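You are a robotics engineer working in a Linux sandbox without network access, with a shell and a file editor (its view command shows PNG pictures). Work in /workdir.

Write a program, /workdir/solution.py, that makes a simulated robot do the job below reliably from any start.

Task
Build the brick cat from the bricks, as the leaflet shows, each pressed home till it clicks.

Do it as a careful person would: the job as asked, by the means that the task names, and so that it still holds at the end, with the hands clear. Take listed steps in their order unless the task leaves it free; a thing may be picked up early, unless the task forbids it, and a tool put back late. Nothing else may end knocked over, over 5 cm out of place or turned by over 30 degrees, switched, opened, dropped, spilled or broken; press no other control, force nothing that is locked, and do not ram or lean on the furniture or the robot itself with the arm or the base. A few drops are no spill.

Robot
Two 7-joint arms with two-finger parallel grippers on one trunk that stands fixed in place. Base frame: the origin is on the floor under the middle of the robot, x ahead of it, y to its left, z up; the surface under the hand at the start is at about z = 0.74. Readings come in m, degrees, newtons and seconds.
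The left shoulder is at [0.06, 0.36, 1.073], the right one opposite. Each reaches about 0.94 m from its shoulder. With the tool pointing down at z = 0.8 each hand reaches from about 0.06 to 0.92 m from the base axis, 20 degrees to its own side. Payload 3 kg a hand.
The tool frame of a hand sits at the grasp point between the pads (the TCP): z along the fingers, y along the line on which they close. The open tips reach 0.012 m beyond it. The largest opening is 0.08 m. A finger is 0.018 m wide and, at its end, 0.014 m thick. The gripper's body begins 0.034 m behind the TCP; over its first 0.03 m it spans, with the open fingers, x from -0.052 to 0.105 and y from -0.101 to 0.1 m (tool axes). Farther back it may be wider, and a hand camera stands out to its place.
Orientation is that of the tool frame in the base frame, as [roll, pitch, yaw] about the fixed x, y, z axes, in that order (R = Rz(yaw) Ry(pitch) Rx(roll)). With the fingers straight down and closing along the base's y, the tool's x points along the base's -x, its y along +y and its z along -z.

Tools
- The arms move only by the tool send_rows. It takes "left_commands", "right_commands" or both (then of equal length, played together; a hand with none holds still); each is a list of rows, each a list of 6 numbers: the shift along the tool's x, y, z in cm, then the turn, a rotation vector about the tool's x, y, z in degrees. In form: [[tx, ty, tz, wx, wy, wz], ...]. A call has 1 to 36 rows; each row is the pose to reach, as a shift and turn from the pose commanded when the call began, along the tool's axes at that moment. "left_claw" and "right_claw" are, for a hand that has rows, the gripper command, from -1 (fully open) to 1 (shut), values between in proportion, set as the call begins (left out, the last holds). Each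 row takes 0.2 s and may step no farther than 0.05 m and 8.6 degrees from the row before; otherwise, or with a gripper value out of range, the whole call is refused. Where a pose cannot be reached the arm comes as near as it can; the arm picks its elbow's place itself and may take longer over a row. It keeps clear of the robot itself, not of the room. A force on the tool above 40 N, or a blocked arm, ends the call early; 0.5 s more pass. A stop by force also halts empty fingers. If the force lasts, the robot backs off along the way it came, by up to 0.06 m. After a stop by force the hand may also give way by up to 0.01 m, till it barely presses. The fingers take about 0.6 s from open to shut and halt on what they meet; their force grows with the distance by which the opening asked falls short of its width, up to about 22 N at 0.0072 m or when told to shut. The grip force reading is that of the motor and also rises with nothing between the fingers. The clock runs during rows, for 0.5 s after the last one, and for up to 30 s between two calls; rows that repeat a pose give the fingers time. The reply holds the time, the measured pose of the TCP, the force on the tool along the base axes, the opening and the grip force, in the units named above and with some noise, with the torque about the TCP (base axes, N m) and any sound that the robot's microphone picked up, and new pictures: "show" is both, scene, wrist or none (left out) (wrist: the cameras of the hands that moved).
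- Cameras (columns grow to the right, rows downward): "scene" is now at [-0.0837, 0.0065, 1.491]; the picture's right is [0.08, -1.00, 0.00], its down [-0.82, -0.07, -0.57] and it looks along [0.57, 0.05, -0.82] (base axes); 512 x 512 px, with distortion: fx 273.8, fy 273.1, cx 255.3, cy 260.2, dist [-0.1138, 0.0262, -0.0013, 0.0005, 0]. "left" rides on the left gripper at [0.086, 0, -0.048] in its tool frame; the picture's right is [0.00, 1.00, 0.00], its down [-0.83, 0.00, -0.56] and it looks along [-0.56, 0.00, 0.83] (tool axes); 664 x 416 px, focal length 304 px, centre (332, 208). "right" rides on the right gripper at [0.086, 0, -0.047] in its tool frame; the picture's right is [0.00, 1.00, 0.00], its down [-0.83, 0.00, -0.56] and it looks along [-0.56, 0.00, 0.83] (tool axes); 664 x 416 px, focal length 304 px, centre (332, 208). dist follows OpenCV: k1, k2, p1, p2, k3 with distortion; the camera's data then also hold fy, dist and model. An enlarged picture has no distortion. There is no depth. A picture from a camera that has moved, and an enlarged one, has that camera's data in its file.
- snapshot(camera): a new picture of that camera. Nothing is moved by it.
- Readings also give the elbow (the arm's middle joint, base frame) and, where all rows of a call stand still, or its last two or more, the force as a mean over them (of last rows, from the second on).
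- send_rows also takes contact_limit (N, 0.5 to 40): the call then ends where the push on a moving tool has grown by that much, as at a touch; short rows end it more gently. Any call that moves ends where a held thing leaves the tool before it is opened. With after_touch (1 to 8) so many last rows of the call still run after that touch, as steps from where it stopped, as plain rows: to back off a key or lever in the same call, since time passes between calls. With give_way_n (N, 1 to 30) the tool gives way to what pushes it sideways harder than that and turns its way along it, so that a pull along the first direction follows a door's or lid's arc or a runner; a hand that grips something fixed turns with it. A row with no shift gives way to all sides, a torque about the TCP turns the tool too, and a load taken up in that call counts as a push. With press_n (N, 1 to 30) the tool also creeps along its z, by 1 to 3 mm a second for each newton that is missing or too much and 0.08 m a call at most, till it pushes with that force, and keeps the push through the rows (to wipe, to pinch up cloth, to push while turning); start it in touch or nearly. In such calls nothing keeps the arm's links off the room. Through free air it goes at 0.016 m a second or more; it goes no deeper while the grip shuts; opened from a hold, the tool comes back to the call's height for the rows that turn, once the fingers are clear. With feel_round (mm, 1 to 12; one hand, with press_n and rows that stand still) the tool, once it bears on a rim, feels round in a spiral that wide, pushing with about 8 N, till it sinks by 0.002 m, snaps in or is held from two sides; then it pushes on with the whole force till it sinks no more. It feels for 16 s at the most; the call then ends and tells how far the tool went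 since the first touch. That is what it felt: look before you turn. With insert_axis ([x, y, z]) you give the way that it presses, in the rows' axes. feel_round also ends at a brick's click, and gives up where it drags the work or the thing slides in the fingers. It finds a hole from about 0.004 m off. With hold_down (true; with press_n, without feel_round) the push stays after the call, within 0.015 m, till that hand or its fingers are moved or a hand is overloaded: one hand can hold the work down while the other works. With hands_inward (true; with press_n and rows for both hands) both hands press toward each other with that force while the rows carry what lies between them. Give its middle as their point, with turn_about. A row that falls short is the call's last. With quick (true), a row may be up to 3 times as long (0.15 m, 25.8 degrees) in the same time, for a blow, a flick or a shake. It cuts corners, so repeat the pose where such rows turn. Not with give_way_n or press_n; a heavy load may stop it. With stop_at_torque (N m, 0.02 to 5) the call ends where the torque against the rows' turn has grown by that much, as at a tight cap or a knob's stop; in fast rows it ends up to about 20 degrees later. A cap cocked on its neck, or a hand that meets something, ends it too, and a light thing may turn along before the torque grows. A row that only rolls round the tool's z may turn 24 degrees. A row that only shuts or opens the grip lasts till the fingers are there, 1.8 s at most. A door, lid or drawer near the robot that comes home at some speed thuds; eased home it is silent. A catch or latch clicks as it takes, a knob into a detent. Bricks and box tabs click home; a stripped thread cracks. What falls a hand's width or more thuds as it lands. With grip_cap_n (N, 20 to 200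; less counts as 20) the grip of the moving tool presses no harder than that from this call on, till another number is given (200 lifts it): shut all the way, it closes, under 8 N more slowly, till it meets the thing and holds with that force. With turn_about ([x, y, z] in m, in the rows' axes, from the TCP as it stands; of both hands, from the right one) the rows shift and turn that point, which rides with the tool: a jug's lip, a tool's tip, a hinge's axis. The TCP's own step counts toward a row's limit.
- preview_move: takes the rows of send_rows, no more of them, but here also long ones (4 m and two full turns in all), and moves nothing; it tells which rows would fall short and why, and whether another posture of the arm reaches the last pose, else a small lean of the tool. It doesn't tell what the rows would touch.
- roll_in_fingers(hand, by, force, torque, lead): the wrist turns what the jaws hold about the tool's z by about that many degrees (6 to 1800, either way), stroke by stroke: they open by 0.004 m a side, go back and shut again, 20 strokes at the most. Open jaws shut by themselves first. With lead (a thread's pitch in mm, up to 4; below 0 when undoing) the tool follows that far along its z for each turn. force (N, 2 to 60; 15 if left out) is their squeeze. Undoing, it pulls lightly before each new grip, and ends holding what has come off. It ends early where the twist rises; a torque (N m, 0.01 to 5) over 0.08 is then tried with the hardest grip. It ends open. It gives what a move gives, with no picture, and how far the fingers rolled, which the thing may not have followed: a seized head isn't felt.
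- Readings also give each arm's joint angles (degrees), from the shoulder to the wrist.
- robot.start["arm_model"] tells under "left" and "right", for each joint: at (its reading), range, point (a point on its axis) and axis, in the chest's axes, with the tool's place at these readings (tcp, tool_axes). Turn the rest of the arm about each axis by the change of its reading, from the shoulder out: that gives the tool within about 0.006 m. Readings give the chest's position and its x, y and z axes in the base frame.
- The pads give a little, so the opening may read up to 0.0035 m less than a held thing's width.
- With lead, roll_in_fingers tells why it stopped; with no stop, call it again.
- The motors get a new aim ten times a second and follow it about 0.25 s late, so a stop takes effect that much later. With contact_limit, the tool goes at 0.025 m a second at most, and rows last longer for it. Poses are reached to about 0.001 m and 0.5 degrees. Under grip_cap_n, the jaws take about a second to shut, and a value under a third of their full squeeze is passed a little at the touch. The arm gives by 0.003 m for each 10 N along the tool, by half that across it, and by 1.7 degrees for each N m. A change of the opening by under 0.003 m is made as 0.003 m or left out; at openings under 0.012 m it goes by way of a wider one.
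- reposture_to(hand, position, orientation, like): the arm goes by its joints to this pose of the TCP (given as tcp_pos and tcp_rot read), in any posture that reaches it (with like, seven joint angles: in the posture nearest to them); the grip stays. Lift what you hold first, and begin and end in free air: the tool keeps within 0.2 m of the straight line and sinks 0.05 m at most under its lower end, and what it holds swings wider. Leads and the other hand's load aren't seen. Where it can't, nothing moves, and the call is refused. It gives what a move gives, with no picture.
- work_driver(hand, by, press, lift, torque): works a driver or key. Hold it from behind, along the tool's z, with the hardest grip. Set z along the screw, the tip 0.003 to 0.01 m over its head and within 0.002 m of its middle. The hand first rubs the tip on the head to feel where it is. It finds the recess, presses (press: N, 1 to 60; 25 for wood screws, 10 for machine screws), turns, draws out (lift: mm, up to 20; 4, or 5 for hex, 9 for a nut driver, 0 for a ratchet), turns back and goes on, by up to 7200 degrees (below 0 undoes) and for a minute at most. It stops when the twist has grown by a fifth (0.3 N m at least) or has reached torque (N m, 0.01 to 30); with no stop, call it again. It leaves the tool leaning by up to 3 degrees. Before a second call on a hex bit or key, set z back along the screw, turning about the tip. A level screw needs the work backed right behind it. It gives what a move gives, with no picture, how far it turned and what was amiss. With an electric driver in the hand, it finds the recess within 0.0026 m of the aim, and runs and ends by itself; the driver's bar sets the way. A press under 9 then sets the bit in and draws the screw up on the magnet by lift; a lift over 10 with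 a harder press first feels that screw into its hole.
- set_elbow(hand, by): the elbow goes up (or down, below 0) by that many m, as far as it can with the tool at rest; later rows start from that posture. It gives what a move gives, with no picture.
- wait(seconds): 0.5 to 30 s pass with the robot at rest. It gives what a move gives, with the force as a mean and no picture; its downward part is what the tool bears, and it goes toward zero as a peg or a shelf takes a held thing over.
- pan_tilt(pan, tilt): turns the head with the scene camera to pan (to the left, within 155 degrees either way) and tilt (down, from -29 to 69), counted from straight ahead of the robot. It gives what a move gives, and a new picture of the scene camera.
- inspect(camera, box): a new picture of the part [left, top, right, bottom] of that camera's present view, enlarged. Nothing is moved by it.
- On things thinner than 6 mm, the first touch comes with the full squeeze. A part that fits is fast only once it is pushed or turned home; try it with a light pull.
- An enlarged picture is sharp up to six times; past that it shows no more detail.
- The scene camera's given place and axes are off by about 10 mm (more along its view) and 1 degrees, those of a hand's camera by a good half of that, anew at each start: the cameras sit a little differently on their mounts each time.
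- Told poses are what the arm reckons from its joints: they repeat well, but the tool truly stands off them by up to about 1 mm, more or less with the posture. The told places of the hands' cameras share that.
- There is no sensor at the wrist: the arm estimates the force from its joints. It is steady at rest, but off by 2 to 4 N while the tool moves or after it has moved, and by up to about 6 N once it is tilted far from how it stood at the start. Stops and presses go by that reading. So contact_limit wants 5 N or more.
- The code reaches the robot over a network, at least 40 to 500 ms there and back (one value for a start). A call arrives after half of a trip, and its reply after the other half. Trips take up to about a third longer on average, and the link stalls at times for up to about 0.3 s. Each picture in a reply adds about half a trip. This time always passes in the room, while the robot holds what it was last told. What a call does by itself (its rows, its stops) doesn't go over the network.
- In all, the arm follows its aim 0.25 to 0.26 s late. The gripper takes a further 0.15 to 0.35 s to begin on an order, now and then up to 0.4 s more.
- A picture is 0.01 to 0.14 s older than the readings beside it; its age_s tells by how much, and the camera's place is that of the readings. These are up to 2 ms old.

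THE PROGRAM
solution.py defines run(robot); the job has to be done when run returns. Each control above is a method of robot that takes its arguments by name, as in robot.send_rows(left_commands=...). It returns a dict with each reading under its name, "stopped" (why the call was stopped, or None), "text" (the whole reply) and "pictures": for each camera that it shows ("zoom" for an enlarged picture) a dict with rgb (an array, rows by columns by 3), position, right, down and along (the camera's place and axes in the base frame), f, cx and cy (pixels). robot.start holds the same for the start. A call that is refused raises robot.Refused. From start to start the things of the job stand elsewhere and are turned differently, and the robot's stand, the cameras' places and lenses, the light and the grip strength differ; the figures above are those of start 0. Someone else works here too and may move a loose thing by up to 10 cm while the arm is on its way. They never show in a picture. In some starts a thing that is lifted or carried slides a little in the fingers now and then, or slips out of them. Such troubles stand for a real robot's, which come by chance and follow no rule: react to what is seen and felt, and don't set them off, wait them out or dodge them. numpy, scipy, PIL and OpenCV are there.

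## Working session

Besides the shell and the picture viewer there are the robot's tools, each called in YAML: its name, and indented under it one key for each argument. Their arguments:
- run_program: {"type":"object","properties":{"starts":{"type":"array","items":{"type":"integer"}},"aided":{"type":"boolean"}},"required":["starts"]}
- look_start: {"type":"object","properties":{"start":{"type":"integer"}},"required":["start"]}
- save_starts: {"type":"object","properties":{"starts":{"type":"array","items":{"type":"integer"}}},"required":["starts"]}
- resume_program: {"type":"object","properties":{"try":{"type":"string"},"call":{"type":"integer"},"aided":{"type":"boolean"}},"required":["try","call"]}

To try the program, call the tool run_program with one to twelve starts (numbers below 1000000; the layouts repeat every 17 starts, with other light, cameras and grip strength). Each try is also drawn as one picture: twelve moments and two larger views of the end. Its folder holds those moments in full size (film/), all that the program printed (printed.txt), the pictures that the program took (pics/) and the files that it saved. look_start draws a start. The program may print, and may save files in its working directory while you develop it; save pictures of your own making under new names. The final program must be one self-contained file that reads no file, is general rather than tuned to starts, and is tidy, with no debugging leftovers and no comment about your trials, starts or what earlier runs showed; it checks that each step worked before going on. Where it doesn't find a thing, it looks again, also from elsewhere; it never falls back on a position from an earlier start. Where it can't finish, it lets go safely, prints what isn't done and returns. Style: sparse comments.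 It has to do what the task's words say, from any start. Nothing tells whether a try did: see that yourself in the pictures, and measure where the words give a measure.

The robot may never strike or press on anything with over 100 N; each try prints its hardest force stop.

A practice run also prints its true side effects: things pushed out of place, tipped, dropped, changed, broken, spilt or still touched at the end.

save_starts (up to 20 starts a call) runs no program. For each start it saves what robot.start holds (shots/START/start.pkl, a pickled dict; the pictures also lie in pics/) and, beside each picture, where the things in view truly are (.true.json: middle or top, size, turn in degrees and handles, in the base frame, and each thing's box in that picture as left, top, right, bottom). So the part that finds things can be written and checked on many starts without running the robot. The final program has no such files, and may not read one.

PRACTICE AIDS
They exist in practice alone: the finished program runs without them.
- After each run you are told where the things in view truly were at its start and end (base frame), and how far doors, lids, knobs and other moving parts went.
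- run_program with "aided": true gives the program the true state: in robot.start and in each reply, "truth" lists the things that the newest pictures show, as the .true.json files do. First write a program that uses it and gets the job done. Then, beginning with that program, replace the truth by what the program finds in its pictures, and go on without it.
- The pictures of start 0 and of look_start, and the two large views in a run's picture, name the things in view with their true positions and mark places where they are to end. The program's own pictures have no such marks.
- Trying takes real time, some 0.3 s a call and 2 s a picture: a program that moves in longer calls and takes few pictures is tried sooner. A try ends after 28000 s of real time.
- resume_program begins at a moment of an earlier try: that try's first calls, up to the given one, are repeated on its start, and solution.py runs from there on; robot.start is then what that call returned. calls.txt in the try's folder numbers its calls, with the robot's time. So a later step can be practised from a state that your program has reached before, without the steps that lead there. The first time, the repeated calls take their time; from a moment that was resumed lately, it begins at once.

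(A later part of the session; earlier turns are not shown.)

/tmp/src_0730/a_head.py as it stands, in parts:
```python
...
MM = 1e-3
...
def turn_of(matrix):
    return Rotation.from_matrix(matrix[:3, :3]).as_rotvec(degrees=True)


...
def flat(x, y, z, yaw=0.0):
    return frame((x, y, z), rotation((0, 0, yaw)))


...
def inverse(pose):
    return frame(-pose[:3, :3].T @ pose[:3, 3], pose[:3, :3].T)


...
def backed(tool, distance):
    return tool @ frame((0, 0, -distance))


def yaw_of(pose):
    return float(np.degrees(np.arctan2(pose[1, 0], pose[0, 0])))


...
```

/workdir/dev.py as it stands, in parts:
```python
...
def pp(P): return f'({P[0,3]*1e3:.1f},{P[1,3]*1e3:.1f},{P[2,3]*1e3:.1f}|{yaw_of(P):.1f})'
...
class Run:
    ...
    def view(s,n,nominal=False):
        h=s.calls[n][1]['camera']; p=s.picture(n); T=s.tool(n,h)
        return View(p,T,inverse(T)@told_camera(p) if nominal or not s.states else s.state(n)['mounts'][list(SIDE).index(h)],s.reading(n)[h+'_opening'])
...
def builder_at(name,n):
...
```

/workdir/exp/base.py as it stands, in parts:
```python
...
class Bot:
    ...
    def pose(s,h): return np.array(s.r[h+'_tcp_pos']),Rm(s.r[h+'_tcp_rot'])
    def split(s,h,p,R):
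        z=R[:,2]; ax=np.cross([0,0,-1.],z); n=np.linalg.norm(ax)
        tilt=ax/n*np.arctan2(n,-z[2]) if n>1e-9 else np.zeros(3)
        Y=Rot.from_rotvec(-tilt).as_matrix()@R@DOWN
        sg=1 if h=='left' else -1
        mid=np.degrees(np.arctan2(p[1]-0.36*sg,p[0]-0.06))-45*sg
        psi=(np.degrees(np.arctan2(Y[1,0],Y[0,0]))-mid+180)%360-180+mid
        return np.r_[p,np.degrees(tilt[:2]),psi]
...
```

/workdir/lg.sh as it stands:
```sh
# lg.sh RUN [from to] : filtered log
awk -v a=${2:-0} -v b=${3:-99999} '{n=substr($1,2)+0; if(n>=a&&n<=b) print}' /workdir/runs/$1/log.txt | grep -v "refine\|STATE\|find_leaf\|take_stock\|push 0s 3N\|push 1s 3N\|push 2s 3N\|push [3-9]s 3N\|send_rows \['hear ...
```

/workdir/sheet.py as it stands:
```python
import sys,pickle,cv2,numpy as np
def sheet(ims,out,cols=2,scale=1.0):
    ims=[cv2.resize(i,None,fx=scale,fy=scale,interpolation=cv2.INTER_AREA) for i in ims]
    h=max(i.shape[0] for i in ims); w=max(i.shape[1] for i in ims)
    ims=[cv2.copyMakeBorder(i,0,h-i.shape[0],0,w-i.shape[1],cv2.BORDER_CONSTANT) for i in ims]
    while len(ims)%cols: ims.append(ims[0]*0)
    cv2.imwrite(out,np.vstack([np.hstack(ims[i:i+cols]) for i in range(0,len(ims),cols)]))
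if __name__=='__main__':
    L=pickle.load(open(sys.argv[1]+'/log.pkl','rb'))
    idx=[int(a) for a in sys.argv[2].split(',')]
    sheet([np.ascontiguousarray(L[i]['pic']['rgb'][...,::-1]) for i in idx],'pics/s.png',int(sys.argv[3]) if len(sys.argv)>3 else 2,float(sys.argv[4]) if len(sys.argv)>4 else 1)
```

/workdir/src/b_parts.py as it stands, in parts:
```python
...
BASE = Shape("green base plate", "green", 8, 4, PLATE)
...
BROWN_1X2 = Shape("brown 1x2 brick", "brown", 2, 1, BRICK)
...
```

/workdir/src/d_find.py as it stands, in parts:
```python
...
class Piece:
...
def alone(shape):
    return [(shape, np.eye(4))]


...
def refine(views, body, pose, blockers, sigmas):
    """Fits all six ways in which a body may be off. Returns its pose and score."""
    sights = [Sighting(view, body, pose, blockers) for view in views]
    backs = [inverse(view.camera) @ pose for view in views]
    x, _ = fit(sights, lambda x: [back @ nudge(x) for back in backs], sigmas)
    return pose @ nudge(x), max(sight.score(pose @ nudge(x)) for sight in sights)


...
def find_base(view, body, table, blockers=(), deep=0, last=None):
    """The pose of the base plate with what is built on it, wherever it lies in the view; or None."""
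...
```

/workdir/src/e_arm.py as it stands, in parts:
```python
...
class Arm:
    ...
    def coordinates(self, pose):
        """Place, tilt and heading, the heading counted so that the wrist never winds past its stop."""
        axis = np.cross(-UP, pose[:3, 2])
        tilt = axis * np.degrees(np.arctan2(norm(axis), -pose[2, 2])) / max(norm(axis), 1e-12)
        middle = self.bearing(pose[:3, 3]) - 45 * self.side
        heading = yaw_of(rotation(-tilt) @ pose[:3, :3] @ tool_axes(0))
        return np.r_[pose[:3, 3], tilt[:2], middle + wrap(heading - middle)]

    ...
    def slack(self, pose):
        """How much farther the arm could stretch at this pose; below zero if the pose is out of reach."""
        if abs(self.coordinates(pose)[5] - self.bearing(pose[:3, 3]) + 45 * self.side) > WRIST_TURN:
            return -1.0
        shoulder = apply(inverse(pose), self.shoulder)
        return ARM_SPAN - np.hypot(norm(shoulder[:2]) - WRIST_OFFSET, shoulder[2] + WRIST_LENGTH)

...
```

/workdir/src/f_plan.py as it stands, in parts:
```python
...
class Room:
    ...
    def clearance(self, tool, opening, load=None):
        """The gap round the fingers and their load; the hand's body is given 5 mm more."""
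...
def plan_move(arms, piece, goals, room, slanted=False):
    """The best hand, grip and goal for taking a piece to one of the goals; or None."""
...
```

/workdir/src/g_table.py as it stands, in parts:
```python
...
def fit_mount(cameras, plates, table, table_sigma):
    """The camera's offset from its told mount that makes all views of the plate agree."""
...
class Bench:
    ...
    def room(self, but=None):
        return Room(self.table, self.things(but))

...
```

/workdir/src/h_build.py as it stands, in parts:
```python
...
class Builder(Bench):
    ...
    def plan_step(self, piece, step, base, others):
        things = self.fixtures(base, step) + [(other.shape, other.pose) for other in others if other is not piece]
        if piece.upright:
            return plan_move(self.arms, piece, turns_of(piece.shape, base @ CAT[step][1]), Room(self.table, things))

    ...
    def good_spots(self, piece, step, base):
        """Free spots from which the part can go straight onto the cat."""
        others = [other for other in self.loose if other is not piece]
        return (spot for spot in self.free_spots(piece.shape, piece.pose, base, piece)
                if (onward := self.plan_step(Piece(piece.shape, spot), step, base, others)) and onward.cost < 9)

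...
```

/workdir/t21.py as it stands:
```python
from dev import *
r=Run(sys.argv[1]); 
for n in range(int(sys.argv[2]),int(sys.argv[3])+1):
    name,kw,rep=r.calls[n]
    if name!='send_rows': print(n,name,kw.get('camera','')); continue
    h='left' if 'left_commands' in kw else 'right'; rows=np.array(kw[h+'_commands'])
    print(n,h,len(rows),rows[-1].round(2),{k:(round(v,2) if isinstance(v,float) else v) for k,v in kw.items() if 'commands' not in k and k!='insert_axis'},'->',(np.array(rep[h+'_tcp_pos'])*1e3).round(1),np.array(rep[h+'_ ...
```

```bash
cd /workdir && python t21.py 027_start401 318 333 j | grep -v "snapshot\|inspect" | cut -c1-260; python - <<'E'
import pickle
d=pickle.load(open('/workdir/runs/027_start401/log.pkl','rb'))
print(d['calls'][0][2]['arm_model']['right'])
print(d['calls'][327][2]['text'])
E
```

```text
318 right 7 [  0.64   0.1    0.03   0.25   0.73 -47.92] {'right_claw': -1.0} -> [746.2 -48.6 896.6] [179.7  -4.5  44.6] F [-0.8 -0.3 -0.4] op 0.0799   [-144.  -47.  163.   77.   17.   54. -209.]
321 right 14 [-2.75  4.04 -0.14 -7.18  0.16 89.29] {'right_claw': -1.0} -> [755.4 -97.4 894.7] [-179.5   -4.5  -44.7] F [-1.3 -0.2 -0.8] op 0.0799   [-126.  -56.  132.   77.   40.   62. -132.]
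324 right 19 [ -7.93   5.89   0.54   6.26  -6.44 135.36] {'right_claw': -1.0} -> [657.7 -83.8 882.1] [-179.7   10.2  180. ] F [-1.5  0.4  1.8] op 0.0799   [-97. -58. 113. 105.  63.  52. -10.]
327 right 11 [-9.58 -2.01  6.47 -2.05 38.76 49.13] {'right_claw': 0.16} -> [ 759.7 -104.7  883.5] [-174.3  -27.2  130.7] F [-0.1 -1.5 -0.2] op 0.0336   [-158.  -80.  138.   21.   61.  104.   58.]
328 right 4 [ 1.6  -0.31 -3.1   0.   -0.   -0.  ] {} -> [ 758.6 -104.7  917.8] [-174.4  -27.3  130.7] F [-0.2 -0.9 -1. ] op 0.0336   [-155.  -74.  139.   28.   58.  104.   56.]
329 right 12 [  2.96 -39.63  -1.61   6.57 -27.88 -46.97] {} -> [ 758.  -105.3  929.3] [-174.4  -27.3  130.6] F [-0.5 -2.2 -1.2] op 0.0336   [-157.  -71.  146.   29.   52.  104.   57.]
330 right 12 [  2.37 -39.45  -0.63   6.6  -27.87 -47.07] {} -> [ 460.5 -360.2  980.1] [-179.9    0.1 -179.8] F [ 0.8 -0.2 -0.9] op 0.0336   [-125.   31.  124.  151.  -33.   52.   24.]
331 left 9 [-19.91 -19.08   4.19   0.02  14.2   -0.2 ] {'left_claw': -1.0} -> [658.9 168.6 938. ] [ 179.7  -14.2 -179.9] F [-2.9  0.4 -1.5] op 0.0799   [15. 30.  2. 94.  3. 70. 16.]
333 left 9 [ 20.28  19.17   0.9    0.29 -14.2    0.06] {} -> [459.5 359.9 979. ] [-179.7    0.1 -180. ] F [-2.8  0.4  0.4] op 0.0799   [  6. -18.  -6. 153.  -2.  45.   2.]
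{'at': [20.4, 6.0, 5.34, 117.97, -0.66, 56.04, 26.1], 'range': [[-164.0, 164.0], [-99.0, 99.0], [-164.0, 164.0], [6.0, 174.0], [-164.0, 164.0], [-33.0, 179.0], [-209.0, 119.0]], 'point': [[0.06, -0.36, 0.0], [0.06, -0.36, 0.0], [0.091, -0.3485, 0.3143], [0.1649, -0.3128, 0.3057], [0.4928, -0.1533, 0.1597], [0.4928, -0.1533, 0.1597], [0.5718, -0.1146, 0.0527]], 'axis': [[0.0, 0.0, 1.0], [-0.3486, 0.9373, 0.0], [0.0981, 0.0365, 0.9945], [-0.4338, 0.9009, 0.0097], [0.745, 0.3648, -0.5585], [-0.4397, 0.8982, 0.0001], [0.0001, 0.0002, -1.0]], 'slides': [False, False, False, False, False, False, False], 'tcp': [0.5718, -0.1146, -0.0473], 'tool_axes': [[-1.0, 0.0004, -0.0001], [0.0004, 1.0, 0.0002], [0.0001, 0.0002, -1.0]]}
time_s: 781.7
left_tcp_pos: [0.46, 0.3595, 0.9803]
left_tcp_rot: [179.9, 0.1, 179.7]
left_wrist_force: [-3.4, -1.2, 0.1]
left_torque: [-0.08, -0.26, 0.02]
left_opening: 0.0799
left_grip_force: 0.0
left_joint angles: [6.6, -18.1, -6.7, 152.8, -3.1, 45.1, 2.1]
left_elbow: [0.0408, 0.3719, 1.3991]
right_tcp_pos: [0.7597, -0.1047, 0.8835]
right_tcp_rot: [-174.3, -27.2, 130.7]
right_wrist_force: [-0.1, -1.5, -0.2]
right_torque: [0.46, 0.16, -0.11]
right_opening: 0.0336
right_grip_force: 0.1
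right_joint angles: [-157.8, -79.6, 137.9, 21.2, 61.3, 104.1, 57.5]
right_elbow: [0.3789, -0.2901, 1.07]
right hand out of reach, approached as far as the arm can: row 8 (row 8: the arm is stretched; short by 0.004 m and 2.0 degrees)
right joints allow a turn about the tool's z of: [60.0, -260.0]
chest position: [-0.0001, -0.0002, 1.073]
chest axes: [[1.0, -0.0001, 0.0], [0.0001, 1.0, 0.0], [0.0, 0.0, 1.0]]
head pan, tilt: [2.5, 36.6]
```

```bash
cd /workdir && cat > t25.py <<'E'
import pickle,glob,sys,numpy as np
for f in sorted(glob.glob('runs/02[357]_start*/log.pkl')):
    d=pickle.load(open(f,'rb'))['calls']; out=[]
    for h in ('left','right'):
        J=np.array([[n]+list(c[2][h+'_joint angles']) for n,c in d.items() if h+'_joint angles' in c[2]])
        bad=J[(np.abs(J[:,1])>75)|(np.abs(J[:,3])>75)]
        out.append(f"{h[0]} j1 {J[:,1].min():.0f}..{J[:,1].max():.0f} j3 {J[:,3].min():.0f}..{J[:,3].max():.0f} j7 {J[:,7].min():.0f}..{J[:,7].max():.0f}"+(f" BAD {bad[0,0]:.0f}-{bad[-1,0]:.0f}" if len(bad) else ''))
    print(f.split('/')[1],len(d),' | '.join(out))
E
python t25.py
```

```text
023_start204 413 l j1 -50..22 j3 1..52 j7 -148..113 | r j1 -41..34 j3 -10..44 j7 -100..112
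023_start207 812 l j1 -18..162 j3 -129..41 j7 -157..115 BAD 539-777 | r j1 -35..46 j3 -42..39 j7 -122..82
023_start208 391 l j1 -32..26 j3 -4..42 j7 -160..116 | r j1 -140..25 j3 -4..144 j7 -106..68 BAD 72-347
023_start209 362 l j1 -35..37 j3 -15..53 j7 -168..114 | r j1 -29..26 j3 -5..37 j7 -96..69
023_start210 369 l j1 -30..47 j3 -31..45 j7 -153..96 | r j1 -30..29 j3 -4..36 j7 -101..72
023_start211 376 l j1 -48..39 j3 -20..49 j7 -159..119 | r j1 -36..28 j3 -8..41 j7 -102..67
023_start213 512 l j1 -19..39 j3 -9..39 j7 -152..97 | r j1 -129..30 j3 -11..143 j7 -106..112 BAD 444-486
023_start214 444 l j1 -33..26 j3 -5..40 j7 -167..100 | r j1 -30..27 j3 -7..36 j7 -150..68
023_start215 400 l j1 -32..25 j3 -6..44 j7 -151..110 | r j1 -38..26 j3 -10..45 j7 -167..72
023_start217 349 l j1 -20..24 j3 -3..42 j7 -98..73 | r j1 -52..30 j3 -3..53 j7 -93..74
023_start218 562 l j1 -38..30 j3 -3..44 j7 -175..102 | r j1 -52..33 j3 -4..56 j7 -150..110
023_start219 453 l j1 -24..46 j3 -41..41 j7 -147..114 | r j1 -29..35 j3 -7..34 j7 -142..101
025_start306 1241 l j1 -143..28 j3 -12..137 j7 -186..119 BAD 1082-1238 | r j1 -22..44 j3 -14..56 j7 -175..106
025_start307 530 l j1 -50..31 j3 -0..57 j7 -173..119 | r j1 -25..31 j3 -13..53 j7 -170..103
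025_start308 432 l j1 -30..160 j3 -125..39 j7 -191..100 BAD 382-429 | r j1 -33..31 j3 -7..68 j7 -169..111
025_start309 686 l j1 -35..36 j3 -17..50 j7 -160..115 | r j1 -140..26 j3 -4..140 j7 -168..117 BAD 549-640
025_start310 1927 l j1 -133..43 j3 -19..142 j7 -184..115 BAD 1859-1924 | r j1 -57..36 j3 -24..63 j7 -174..110
025_start311 434 l j1 -27..41 j3 -20..60 j7 -172..114 | r j1 -26..36 j3 -7..55 j7 -176..102
025_start312 796 l j1 -49..22 j3 2..74 j7 -149..119 | r j1 -145..30 j3 -7..161 j7 -209..112 BAD 243-794
025_start313 579 l j1 -44..44 j3 -13..46 j7 -185..120 | r j1 -31..28 j3 -8..52 j7 -174..96
025_start314 581 l j1 -51..31 j3 -9..62 j7 -179..109 | r j1 -51..47 j3 -11..64 j7 -160..118
025_start315 74 l j1 -18..26 j3 -2..38 j7 -93..75 | r j1 -36..30 j3 -9..37 j7 -97..68
025_start316 620 l j1 -54..28 j3 -11..52 j7 -182..107 | r j1 -29..50 j3 -8..53 j7 -182..104
025_start317 555 l j1 -20..30 j3 -12..48 j7 -181..105 | r j1 -34..28 j3 -5..55 j7 -179..102
027_start401 345 l j1 -23..34 j3 -8..44 j7 -177..101 | r j1 -158..28 j3 -8..163 j7 -209..105 BAD 298-344
027_start402 770 l j1 -40..29 j3 -14..51 j7 -153..105 | r j1 -42..129 j3 -128..58 j7 -202..110 BAD 463-487
027_start403 548 l j1 -57..27 j3 -2..62 j7 -180..100 | r j1 -137..27 j3 -6..137 j7 -177..116 BAD 110-547
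027_start404 563 l j1 -19..40 j3 -30..48 j7 -174..99 | r j1 -52..33 j3 -9..65 j7 -174..111
027_start405 617 l j1 -44..46 j3 -34..51 j7 -113..118 | r j1 -143..26 j3 -6..164 j7 -209..101 BAD 115-615
027_start406 623 l j1 -18..60 j3 -35..39 j7 -186..105 | r j1 -40..33 j3 -18..66 j7 -168..118
027_start407 601 l j1 -31..55 j3 -30..40 j7 -188..99 | r j1 -53..27 j3 -6..65 j7 -169..113
027_start408 412 l j1 -28..26 j3 0..60 j7 -167..110 | r j1 -28..164 j3 -128..61 j7 -166..105 BAD 197-411
027_start409 559 l j1 -43..34 j3 -2..50 j7 -174..119 | r j1 -125..29 j3 -7..136 j7 -184..116 BAD 99-99
027_start410 536 l j1 -40..45 j3 -32..45 j7 -188..112 | r j1 -143..28 j3 -4..142 j7 -181..105 BAD 169-490
027_start411 678 l j1 -53..28 j3 1..61 j7 -153..115 | r j1 -145..27 j3 -4..163 j7 -209..116 BAD 55-676
027_start412 524 l j1 -41..25 j3 0..51 j7 -140..115 | r j1 -142..26 j3 -5..163 j7 -209..71 BAD 55-477
```

```bash
cd /workdir && cat > t26.py <<'E'
import pickle,glob,sys,numpy as np
np.set_printoptions(precision=2,suppress=True,linewidth=200)
for f in sorted(glob.glob('runs/02[357]_start*/log.pkl')):
    d=pickle.load(open(f,'rb'))['calls']
    for h in ('left','right'):
        ns=[n for n,c in d.items() if h+'_joint angles' in c[2] and (n==0 or h+'_commands' in c[1])]
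        k=0
        for a,b in zip(ns,ns[1:]):
            A,B=(np.array(d[n][2][h+'_joint angles']) for n in (a,b))
            if abs(A[0])<75<=abs(B[0]) and k<1:
                k+=1
                print(f.split('/')[1][4:],h[0],b,np.array(d[a][2][h+'_tcp_pos']),A.round().astype(int),'->',np.array(d[b][2][h+'_tcp_pos']),np.array(d[b][2][h+'_tcp_rot']).round().astype(int),B.round().astype(int),f"dt {d[b][2]['time_s']-max(c[2].get('time_s',0) for n,c in d.items() if n<b):.1f} rows {len(d[b][1][h+'_commands'])}")
E
python t26.py; python - <<'E'
import pickle,glob,collections,re
C=collections.Counter()
for f in sorted(glob.glob('/workdir/runs/02[0357]_start*/log.pkl')):
    d=pickle.load(open(f,'rb'))['calls']
    for n,c in d.items():
        for l in c[2]['text'].split('\n'):
            if 'out of reach' in l or 'short' in l or 'posture' in l: C[(f.split('/')[3],re.sub(r'[\d.]+ (m|deg)|row \d+|rows? [\d, ]+','',l)[:150])]+=1
for k,v in C.items(): print(v,*k)
E
```

```text
start207 l 539 [0.7  0.13 0.93] [ 56  46 -51  88  47  70  53] -> [0.46 0.36 0.98] [-180    0 -180] [ 130   28 -129  152   28   50  -21] dt 10.0 rows 12
start208 r 72 [ 0.6  -0.16  0.79] [-29  47  49 117 -54  42 -60] -> [ 0.46 -0.36  0.98] [180   0 180] [-128   28  127  151  -29   51   22] dt 9.4 rows 21
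start213 r 444 [ 0.46 -0.36  0.98] [-53 -29  54 151  30  51 -23] -> [ 0.64 -0.24  0.84] [-180    0  171] [-121  -40  132  116   44   44   -7] dt 3.0 rows 11
start306 l 1152 [0.77 0.2  0.93] [-15  57  47  65 -36  80  28] -> [0.46 0.36 0.98] [ 180    0 -180] [-121   34  120  151  -37   54   28] dt 5.0 rows 11
start308 l 382 [0.46 0.36 0.98] [ 56 -31 -57 151 -33  52  25] -> [0.69 0.03 0.92] [-180   21   72] [ 157  -63 -114   86  -39   61  -65] dt 3.9 rows 16
start309 r 549 [ 0.46 -0.36  0.98] [-54 -30  55 151  32  52 -24] -> [ 0.73 -0.11  0.94] [-180  -20  180] [-140  -61  134   52   41   99    5] dt 3.1 rows 11
start310 l 1859 [ 0.69 -0.04  0.88] [  0  62  53  72 -48  69 -45] -> [0.46 0.36 0.98] [180   0 180] [-123   32  122  151  -35   53   26] dt 4.2 rows 16
start312 r 243 [ 0.46 -0.36  0.98] [-54 -30  55 151  31  52 -23] -> [ 0.66 -0.17  0.92] [180 -14 180] [-124  -43  130   92   36   76   -4] dt 2.9 rows 10
start401 r 298 [ 0.46 -0.36  0.98] [-52 -30  54 152  31  51 -22] -> [ 0.65 -0.02  0.91] [ 180  -20 -180] [-124  -56  134   69   43   90    9] dt 3.2 rows 12
start402 r 463 [ 0.7  -0.07  0.92] [  46   39  -25   90   13   53 -117] -> [ 0.61 -0.04  0.9 ] [ 180   10 -180] [ 79  37 -51 112  37  40   8] dt 4.5 rows 19
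start403 r 110 [ 0.69 -0.05  0.81] [ -16   69   60   84  -64   64 -162] -> [ 0.46 -0.36  0.98] [ 180    0 -180] [-127   29  126  151  -30   51   22] dt 7.9 rows 33
start405 r 115 [ 0.62 -0.24  0.85] [-34  32  44 125 -50  30  48] -> [ 0.46 -0.36  0.98] [-180    0  180] [-121   34  120  151  -37   54   28] dt 22.0 rows 10
start408 r 197 [ 0.62 -0.18  0.79] [ 37  50 -35  98  66  82  27] -> [ 0.62 -0.17  0.8 ] [-180   21  120] [ 81  58 -58 116  46  37  59] dt 3.1 rows 11
start409 r 99 [ 0.46 -0.36  0.98] [-51 -28  52 151  29  50 -22] -> [ 0.76 -0.03  0.85] [180  10 180] [-125  -62  136   72   42   53    8] dt 4.1 rows 16
start410 r 169 [ 0.68 -0.03  0.8 ] [ -12   65   53   84  -57   60 -117] -> [ 0.46 -0.36  0.98] [-180    0 -180] [-128   29  127  151  -31   51   23] dt 7.4 rows 27
start411 r 55 [ 0.68 -0.05  0.85] [-16  58  55  90 -53  61 -86] -> [ 0.46 -0.36  0.98] [-180    0  180] [-127   30  126  151  -31   51   23] dt 7.0 rows 22
start412 r 55 [ 0.46 -0.36  0.98] [-58 -33  59 151  35  54 -26] -> [ 0.79 -0.08  0.92] [ 180    0 -110] [-138  -62  139   56   37   74  -62] dt 3.2 rows 13
1 027_start401 right hand out of reach, approached as far as the arm can:  (: the arm is stretched; short by  and rees)
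1 027_start401 right hand out of reach, approached as far as the arm can:  (: joint 3 at its end (1 is at the shoulder); short by  and rees)
6 027_start408 right hand out of reach, approached as far as the arm can:  (: joint 1 at its end (1 is at the shoulder); short by  and rees)
2 027_start408 right hand out of reach, approached as far as the arm can:  (: joint 1, 2 at its end (1 is at the shoulder); short by  and rees)
```

```bash
cd /workdir && sed -n 1,200p dev.py | head -70; W=200 sh lg.sh 027_start407 60 175 | grep -v "hover\|push\|watch_\|sight\|survey\|find_base" | cut -c1-200; W=200 sh lg.sh 027_start411 0 60 | grep -v "hover\|push\|watch_\|sight\|survey" | cut -c1-140
```

```text
import pickle,glob,sys,time,json,os
exec(''.join(open(f).read() for f in sorted(glob.glob('/workdir/src/*.py'))))
from sheet import sheet
np.set_printoptions(precision=2,suppress=True,linewidth=170)
def pp(P): return f'({P[0,3]*1e3:.1f},{P[1,3]*1e3:.1f},{P[2,3]*1e3:.1f}|{yaw_of(P):.1f})'
SN={s.name:s for s in LOOSE_SHAPES+[BASE]}
def draw(view,items,k=1,gain=1.0):
    im=cv2.resize(np.clip(view.rgb[...,::-1]*gain,0,255).astype(np.uint8),None,fx=k,fy=k,interpolation=cv2.INTER_CUBIC)
    for j,(s,pose) in enumerate(items):
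        for u,v in view.project(apply(pose,s.points)): cv2.circle(im,(int(((u+.5)*k-.5)*16),int(((v+.5)*k-.5)*16)),12,[(255,0,255),(0,255,255),(255,255,0)][j%3],-1,cv2.LINE_AA,4)
    return im
def wire(im,view,solids,at,col=(0,255,0)):
    for s in solids:
        for a,b in s.edges(): cv2.line(im,*[tuple(int(q) for q in view.project(apply(at,z))) for z in (a,b)],col)
class Run:
    def __init__(s,name):
        s.dir=glob.glob(f'/workdir/runs/{name}')[0]; d=pickle.load(open(s.dir+'/log.pkl','rb')); s.calls,s.states=d['calls'],d['states']; s.first=min(s.calls)
    def state(s,n=1e9): return s.states[max([k for k in s.states if k<=n] or [min(s.states)])]
    def reading(s,n):
        while 'left_tcp_pos' not in s.calls[n][2]: n-=1
        return s.calls[n][2]
    def tool(s,n,h): r=s.reading(n); return frame(r[h+'_tcp_pos'],Rotation.from_euler('xyz',r[h+'_tcp_rot'],degrees=True).as_matrix())
    def picture(s,n):
        (k,p),=s.calls[n][2]['pictures'].items(); fs=sorted(glob.glob(s.dir+'/pics/*.png'),key=lambda f:int(os.path.basename(f).split('_')[0])); f=fs[s.pics().index(n)-len(s.pics())]; assert k in os.path.basename(f)
        return dict(p,rgb=cv2.imread(f)[...,::-1])
    def view(s,n,nominal=False):
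        h=s.calls[n][1]['camera']; p=s.picture(n); T=s.tool(n,h)
        return View(p,T,inverse(T)@told_camera(p) if nominal or not s.states else s.state(n)['mounts'][list(SIDE).index(h)],s.reading(n)[h+'_opening'])
    def pics(s,kind=None): return [n for n,c in s.calls.items() if c[0] in ((kind,) if kind else ('snapshot','inspect'))]
SH={'green base plate':BASE,'white two-by-two brick':WHITE_2X2,'white one-by-two brick':WHITE_1X2,'orange two-by-six brick':ORANGE_2X6,'orange two-by-four brick':ORANGE_2X4,'orange two-by-three brick':ORANGE_2X3,'red two-by-two building plate':RED_PLATE,'brown one-by-two brick':BROWN_1X2,'brown one-by-two sloped brick':BROWN_SLOPE,'pink one-by-two building tile':PINK_TILE}
def layout(s,z=.74):
    T={}
    for c in ('scene','left','right'):
        for t in json.load(open(f'/workdir/shots/{s%17}/pics/000_{c}.true.json'))['things']: T[t['name'],tuple(t['centre'])]=t
    lf=json.load(open('/workdir/leaflets.json'))[str(s%17)]
    return [Piece(SH[t['name']],flat(*t['centre'][:2],z,t['yaw'])) for t in T.values() if t['name'] in SH], flat(lf[0],lf[1],z,lf[2])@flat(0,-.0965,0)
def overlay(v,base,done,held,size=(900,564)):
    im=cv2.resize(np.clip(v.rgb[...,::-1]*(110/max(v.rgb.mean(),60)),0,255).astype(np.uint8),size,interpolation=cv2.INTER_CUBIC); k=size[0]/v.size[0]
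    hp=[(SN[held[0]],v.tool@held[1])] if held else []
    for body,pose,bl,col in [(alone(BASE)+CAT[:done],base,hp,(255,0,255))]+[(alone(s),p,[],(0,255,255)) for s,p in hp]:
        for u,w in v.project(apply(pose,Sighting(v,body,pose,bl).points)): cv2.circle(im,(int(((u+.5)*k-.5)*16),int(((w+.5)*k-.5)*16)),14,col,-1,cv2.LINE_AA,4)
    return im
def builder_at(name,n):
    g={}; exec(open('/workdir/exp/tail.py').read().split('STATES = {}')[0],globals())
    r=Run(name)
    class R:
        start=r.calls[0][2]
        def snapshot(s,camera): return {'pictures':{camera:r.calls[1 if camera=='left' else 2][2]['pictures'][camera]}}
    b=Builder(R()); restore(b,r.state(n))
    for a in b.arms: a.tool=r.tool(n,a.name); a.opening=r.reading(n)[a.name+'_opening']
    return r,b
[62] pick 27s right orange 2x6 brick (836.8,-60.5,741.1|89.8) grip [-12. 0. 22.57] [-0.05 -13. 89.79] op 0.0319 held [-11.83 0. 22.17]
[65] send_rows ["stopped in row 8 (right hand): the force on the tool changed by as much as was asked; the commanded pose now lies on the row's line, as far along as the tool got"]
[68] set_down 13s (639.9,-171.9,763.2|-90.3)
[76] pick 39s left orange 2x3 brick (924.3,276.9,741.1|61.5) grip [0. 6. 17.82] [-4.12 -27.7 -188.45] op 0.0538 held [-4. 0. 18.53]
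[79] send_rows ["stopped in row 11 (left hand): the force on the tool changed by as much as was asked; the commanded pose now lies on the row's line, as far along as the tool got"]
[82] set_down 17s (774.9,259.9,759.3|1.6)
[92] pick 31s right green base plate (733.1,-23.1,741.5|-112.0) grip [0. 0. 13.] [0. -0. 68.02] op 0.0625 held [0.02 -0. 11.05]
[94] send_rows ["stopped in row 7 (right hand): the force on the tool changed by as much as was asked; the commanded pose now lies on the row's line, as far along as the tool got"]
[98] shift_cat 46s True (711.9,-8.8,741.1|-112.4)
[106] pick 28s left white 2x2 brick (638.5,70.7,741.1|55.3) grip [0. 0. 20.] [0. -0. -214.67] op 0.0306 held [-0.43 -0. 19.65]
[108] DROP white 2x2 brick [0.69 -0.02 0.8 ]
[109] add_next TROUBLE the white 2x2 brick slipped out of the fingers
[109] work TROUBLE the white 2x2 brick slipped out of the fingers
[145] find_fallen 24s white 2x2 brick near [0.66 0.01 0.76] views 6 [662.35 6.5 757.5 ] up [-0.89 0.46 0. ] 0.66
[145] plan_turn 2s left cost -0.3 w 32 pick [-9.59 -18.68 -27.17] put [0.62 0.1 0.76] [44. -0. -90.] up [-0. 0.42 0.91]
[152] pick 31s left white 2x2 brick (671.8,1.1,757.5|-117.4) grip [-0.01 4. 11.72] [-9.66 -18.65 -27.39] op 0.0311 held [-9.19 0. 8.12]
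[155] send_rows ["stopped in row 11 (left hand): the force on the tool changed by as much as was asked; the commanded pose now lies on the row's line, as far along as the tool got"]
[158] set_down 22s (620.0,100.0,760.0|90.0)
[8] find_base 2s (671.7,-27.5,749.9|-107.6)
[10] find_base 2s (662.6,-26.9,754.1|-107.8)
[12] find_base 2s (656.1,-40.2,749.9|-108.1)
[14] find_base 2s (669.4,-45.9,753.8|-108.0)
[16] find_base 6s (678.6,-42.9,754.1|-108.1)
[16] fit_mount 0s [-0.79 2.18 18.17 0.21 -0.08 0.06] (670.6,-34.6,740.5|-108.2) 1.82
[19] find_base 4s (665.4,-32.2,752.5|-107.5)
[21] find_base 6s (668.0,-26.4,746.5|-108.2)
[23] find_base 7s (676.2,-31.1,752.5|-107.0)
[25] find_base 4s (676.5,-36.7,752.5|-107.4)
[25] fit_mount 0s [-2.6 -2.83 10.05 0.35 -0.96 0.56] (671.1,-34.4,740.1|-108.5) 7.35
[27] find_base 7s (665.6,-33.3,752.5|-107.5)
[29] find_base 6s (663.1,-26.4,748.6|-108.1)
[31] find_base 6s (675.3,-29.8,752.5|-107.5)
[33] find_base 4s (676.8,-35.3,752.5|-107.5)
[33] fit_mount 0s [-1.8 -4.53 13.91 0.57 -1.25 1.05] (670.4,-34.5,736.2|-109.2) 4.70
[35] find_base 7s (665.3,-34.6,752.5|-107.3)
[37] find_base 6s (665.6,-28.5,746.5|-107.5)
[39] find_base 7s (674.7,-29.4,752.5|-107.1)
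[41] find_base 8s (677.2,-34.5,752.5|-107.3)
[41] fit_mount 0s [-2.14 -3.49 10.91 0.24 -1.08 0.67] (671.0,-34.6,739.3|-108.7) 5.93
[41] get_bearings TROUBLE the left camera's views of the base plate do not agree
[41] work TROUBLE the left camera's views of the base plate do not agree
[46] find_base 1s (672.1,-28.3,748.6|-107.7)
[48] find_base 10s (670.2,-34.3,740.5|-107.9)
[50] find_base 15s (670.5,-34.6,740.5|-108.1)
[52] find_base 9s (670.5,-34.7,740.5|-108.2)
[54] find_base 8s (670.6,-34.6,740.5|-108.2)
[54] fit_mount 0s [0.12 -0.1 0.26 0.01 -0.03 0.04] (670.6,-34.6,740.2|-108.2) 0.50
[57] find_base 8s (665.7,-32.1,752.2|-107.5)
[59] find_base 10s (668.6,-26.0,750.1|-107.5)
```

```bash
cd /workdir && export OMP_NUM_THREADS=1 && cat > t27.py <<'E'
from dev import *
r=Run('027_start411')
print([l for l in open(r.dir+'/log.txt') if 'fit_mount' in l][-1])
def six(P): return np.r_[P[:3,3]/MM,turn_of(P)]
table=.7405
for ns in ((19,21,23,25),(27,29,31,33),(35,37,39,41)):
    views=[r.view(n,True) for n in ns]; base=flat(.6706,-.0346,table,-108.2)
    seen=[]
    for v in views:
        p=find_base(v,alone(BASE),table,deep=18,last=base)
        p,s=refine([v],alone(BASE),p,(),(5,5,5,2,2,2)); p2,s2=refine([v],alone(BASE),p,(),(5,5,5,2,2,2))
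        print(pp(p),f'{s:.2f}',turn_of(p@flat(0,0,0,-yaw_of(p))),pp(p2),f'{s2:.2f}',turn_of(p2@flat(0,0,0,-yaw_of(p2))))
        seen.append(inverse(v.camera)@p2)
    o,pl,m=fit_mount([v.camera for v in views],seen,table,1); print(six(o),pp(pl),m)
r,b=builder_at('027_start401',332)
b.loose=[p for p in b.loose if p.shape is not BROWN_1X2]
print(b.done,[p.shape.name for p in b.loose])
q=Piece(BROWN_1X2,flat(.7254,-.0767,b.table,149)); b.loose.append(q); b.done=6
pl=b.plan_step(q,6,b.base,b.loose); print('step',pl and pl.cost)
spots = list(itertools.islice(b.good_spots(q, 6, b.base), 0, 60, 3))
pl=plan_move(b.arms,q,spots,b.room(q),slanted=True); a=pl.arm; t=q.pose@pl.grip.tool
print(a.name,pl.cost,a.coordinates(t),a.slack(t),[(round(a.slack(backed(t,d))*1e3),round(b.room().clearance(backed(t,d),pl.grip.opening)*1e3)) for d in (.03,.06,.085)])
E
python t27.py
```

```text
[63] fit_mount 0s [-2.57 -2.88  9.78  0.46 -0.94  0.44] (671.2,-34.2,740.8|-108.4) 0.98

(667.0,-32.1,751.7|-107.4) 0.69 [ 0.68 -0.06  0.  ] (667.0,-32.1,751.6|-107.4) 0.69 [ 0.69 -0.09  0.  ]
(667.7,-26.1,746.2|-107.5) 0.37 [ 0.08 -0.12 -0.  ] (667.9,-26.2,746.1|-107.5) 0.37 [ 0.01 -0.1  -0.  ]
(676.3,-29.7,751.6|-107.4) 0.77 [-0.47 -0.52  0.  ] (676.3,-29.7,751.6|-107.4) 0.77 [-0.47 -0.52  0.  ]
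(677.5,-35.2,751.7|-107.4) 0.74 [-0.68  0.22 -0.  ] (677.5,-35.2,751.7|-107.4) 0.74 [-0.69  0.22 -0.  ]
[-1.87 -2.32 11.13  0.36 -0.89  0.54] (672.1,-33.7,739.6|-108.4) 7.309839444618986
(666.9,-33.0,751.7|-107.4) 0.75 [0.79 0.13 0.  ] (666.9,-33.0,751.7|-107.4) 0.75 [0.79 0.14 0.  ]
(667.0,-27.1,746.1|-107.1) 0.39 [ 0.56 -0.43 -0.  ] (667.1,-27.1,746.1|-106.8) 0.39 [ 0.7  -0.37 -0.  ]
(675.1,-29.1,751.7|-107.4) 0.76 [-0.43 -0.66  0.  ] (675.1,-29.1,751.7|-107.4) 0.76 [-0.43 -0.67  0.  ]
(677.5,-33.5,751.7|-107.3) 0.75 [-0.72  0.02  0.  ] (677.5,-33.5,751.7|-107.3) 0.75 [-0.72  0.03  0.  ]
[-3.71 -1.86 10.72  0.38 -0.2  -0.78] (672.2,-33.2,740.1|-106.7) 7.345440781095919
(666.7,-34.2,751.8|-107.4) 0.77 [0.77 0.43 0.  ] (666.7,-34.2,751.8|-107.4) 0.77 [0.78 0.43 0.  ]
(664.3,-28.1,746.8|-107.8) 0.40 [-0.02  0.32 -0.  ] (664.2,-28.1,746.9|-107.9) 0.40 [ 0.06  0.43 -0.  ]
(674.7,-28.6,751.8|-107.3) 0.78 [-0.22 -0.69  0.  ] (674.7,-28.6,751.8|-107.3) 0.78 [-0.22 -0.7   0.  ]
(677.2,-32.9,751.3|-107.4) 0.76 [-0.71  0.05  0.  ] (677.2,-32.9,751.3|-107.4) 0.76 [-0.72  0.05  0.  ]
[-1.58 -3.22 12.12  0.23 -0.96  0.56] (671.7,-33.6,738.7|-108.5) 5.452252219508221
6 ['orange 2x4 brick', 'white 1x2 brick', 'pink tile', 'orange 2x3 brick', 'brown sloped brick', 'brown sloped brick']
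step None
right 28.849350878815684 [  0.73  -0.08   0.76  17.06  23.19 -49.25] 0.005395680518531898 [(0, 14), (-7, 28), (-13, 43)]
```

```bash
cd /workdir && python - <<'E'
import json,glob,collections,cv2,numpy as np
seen=collections.defaultdict(list)
for s in range(37):
    for c in ('scene','left','right'):
        for t in json.load(open(f'shots/{s}/pics/000_{c}.true.json'))['things']:
            if not any(w in t['name'] for w in ('brick','plate','tile','leaflet')): seen[t['name']].append((s%17,tuple(np.round(t['centre'],2)),tuple(np.round(t.get('size',[0]),2))))
for k,v in seen.items(): print(k,sorted(set(v))[:17])
ims=[cv2.resize(cv2.imread(f'shots/{s}/pics/000_scene.png'),(300,300),interpolation=cv2.INTER_AREA) for s in range(15)]
cv2.imwrite('/tmp/sc.png',np.vstack([np.hstack(ims[i:i+5]) for i in (0,5,10)]))
E
```

```text
(no output)
```

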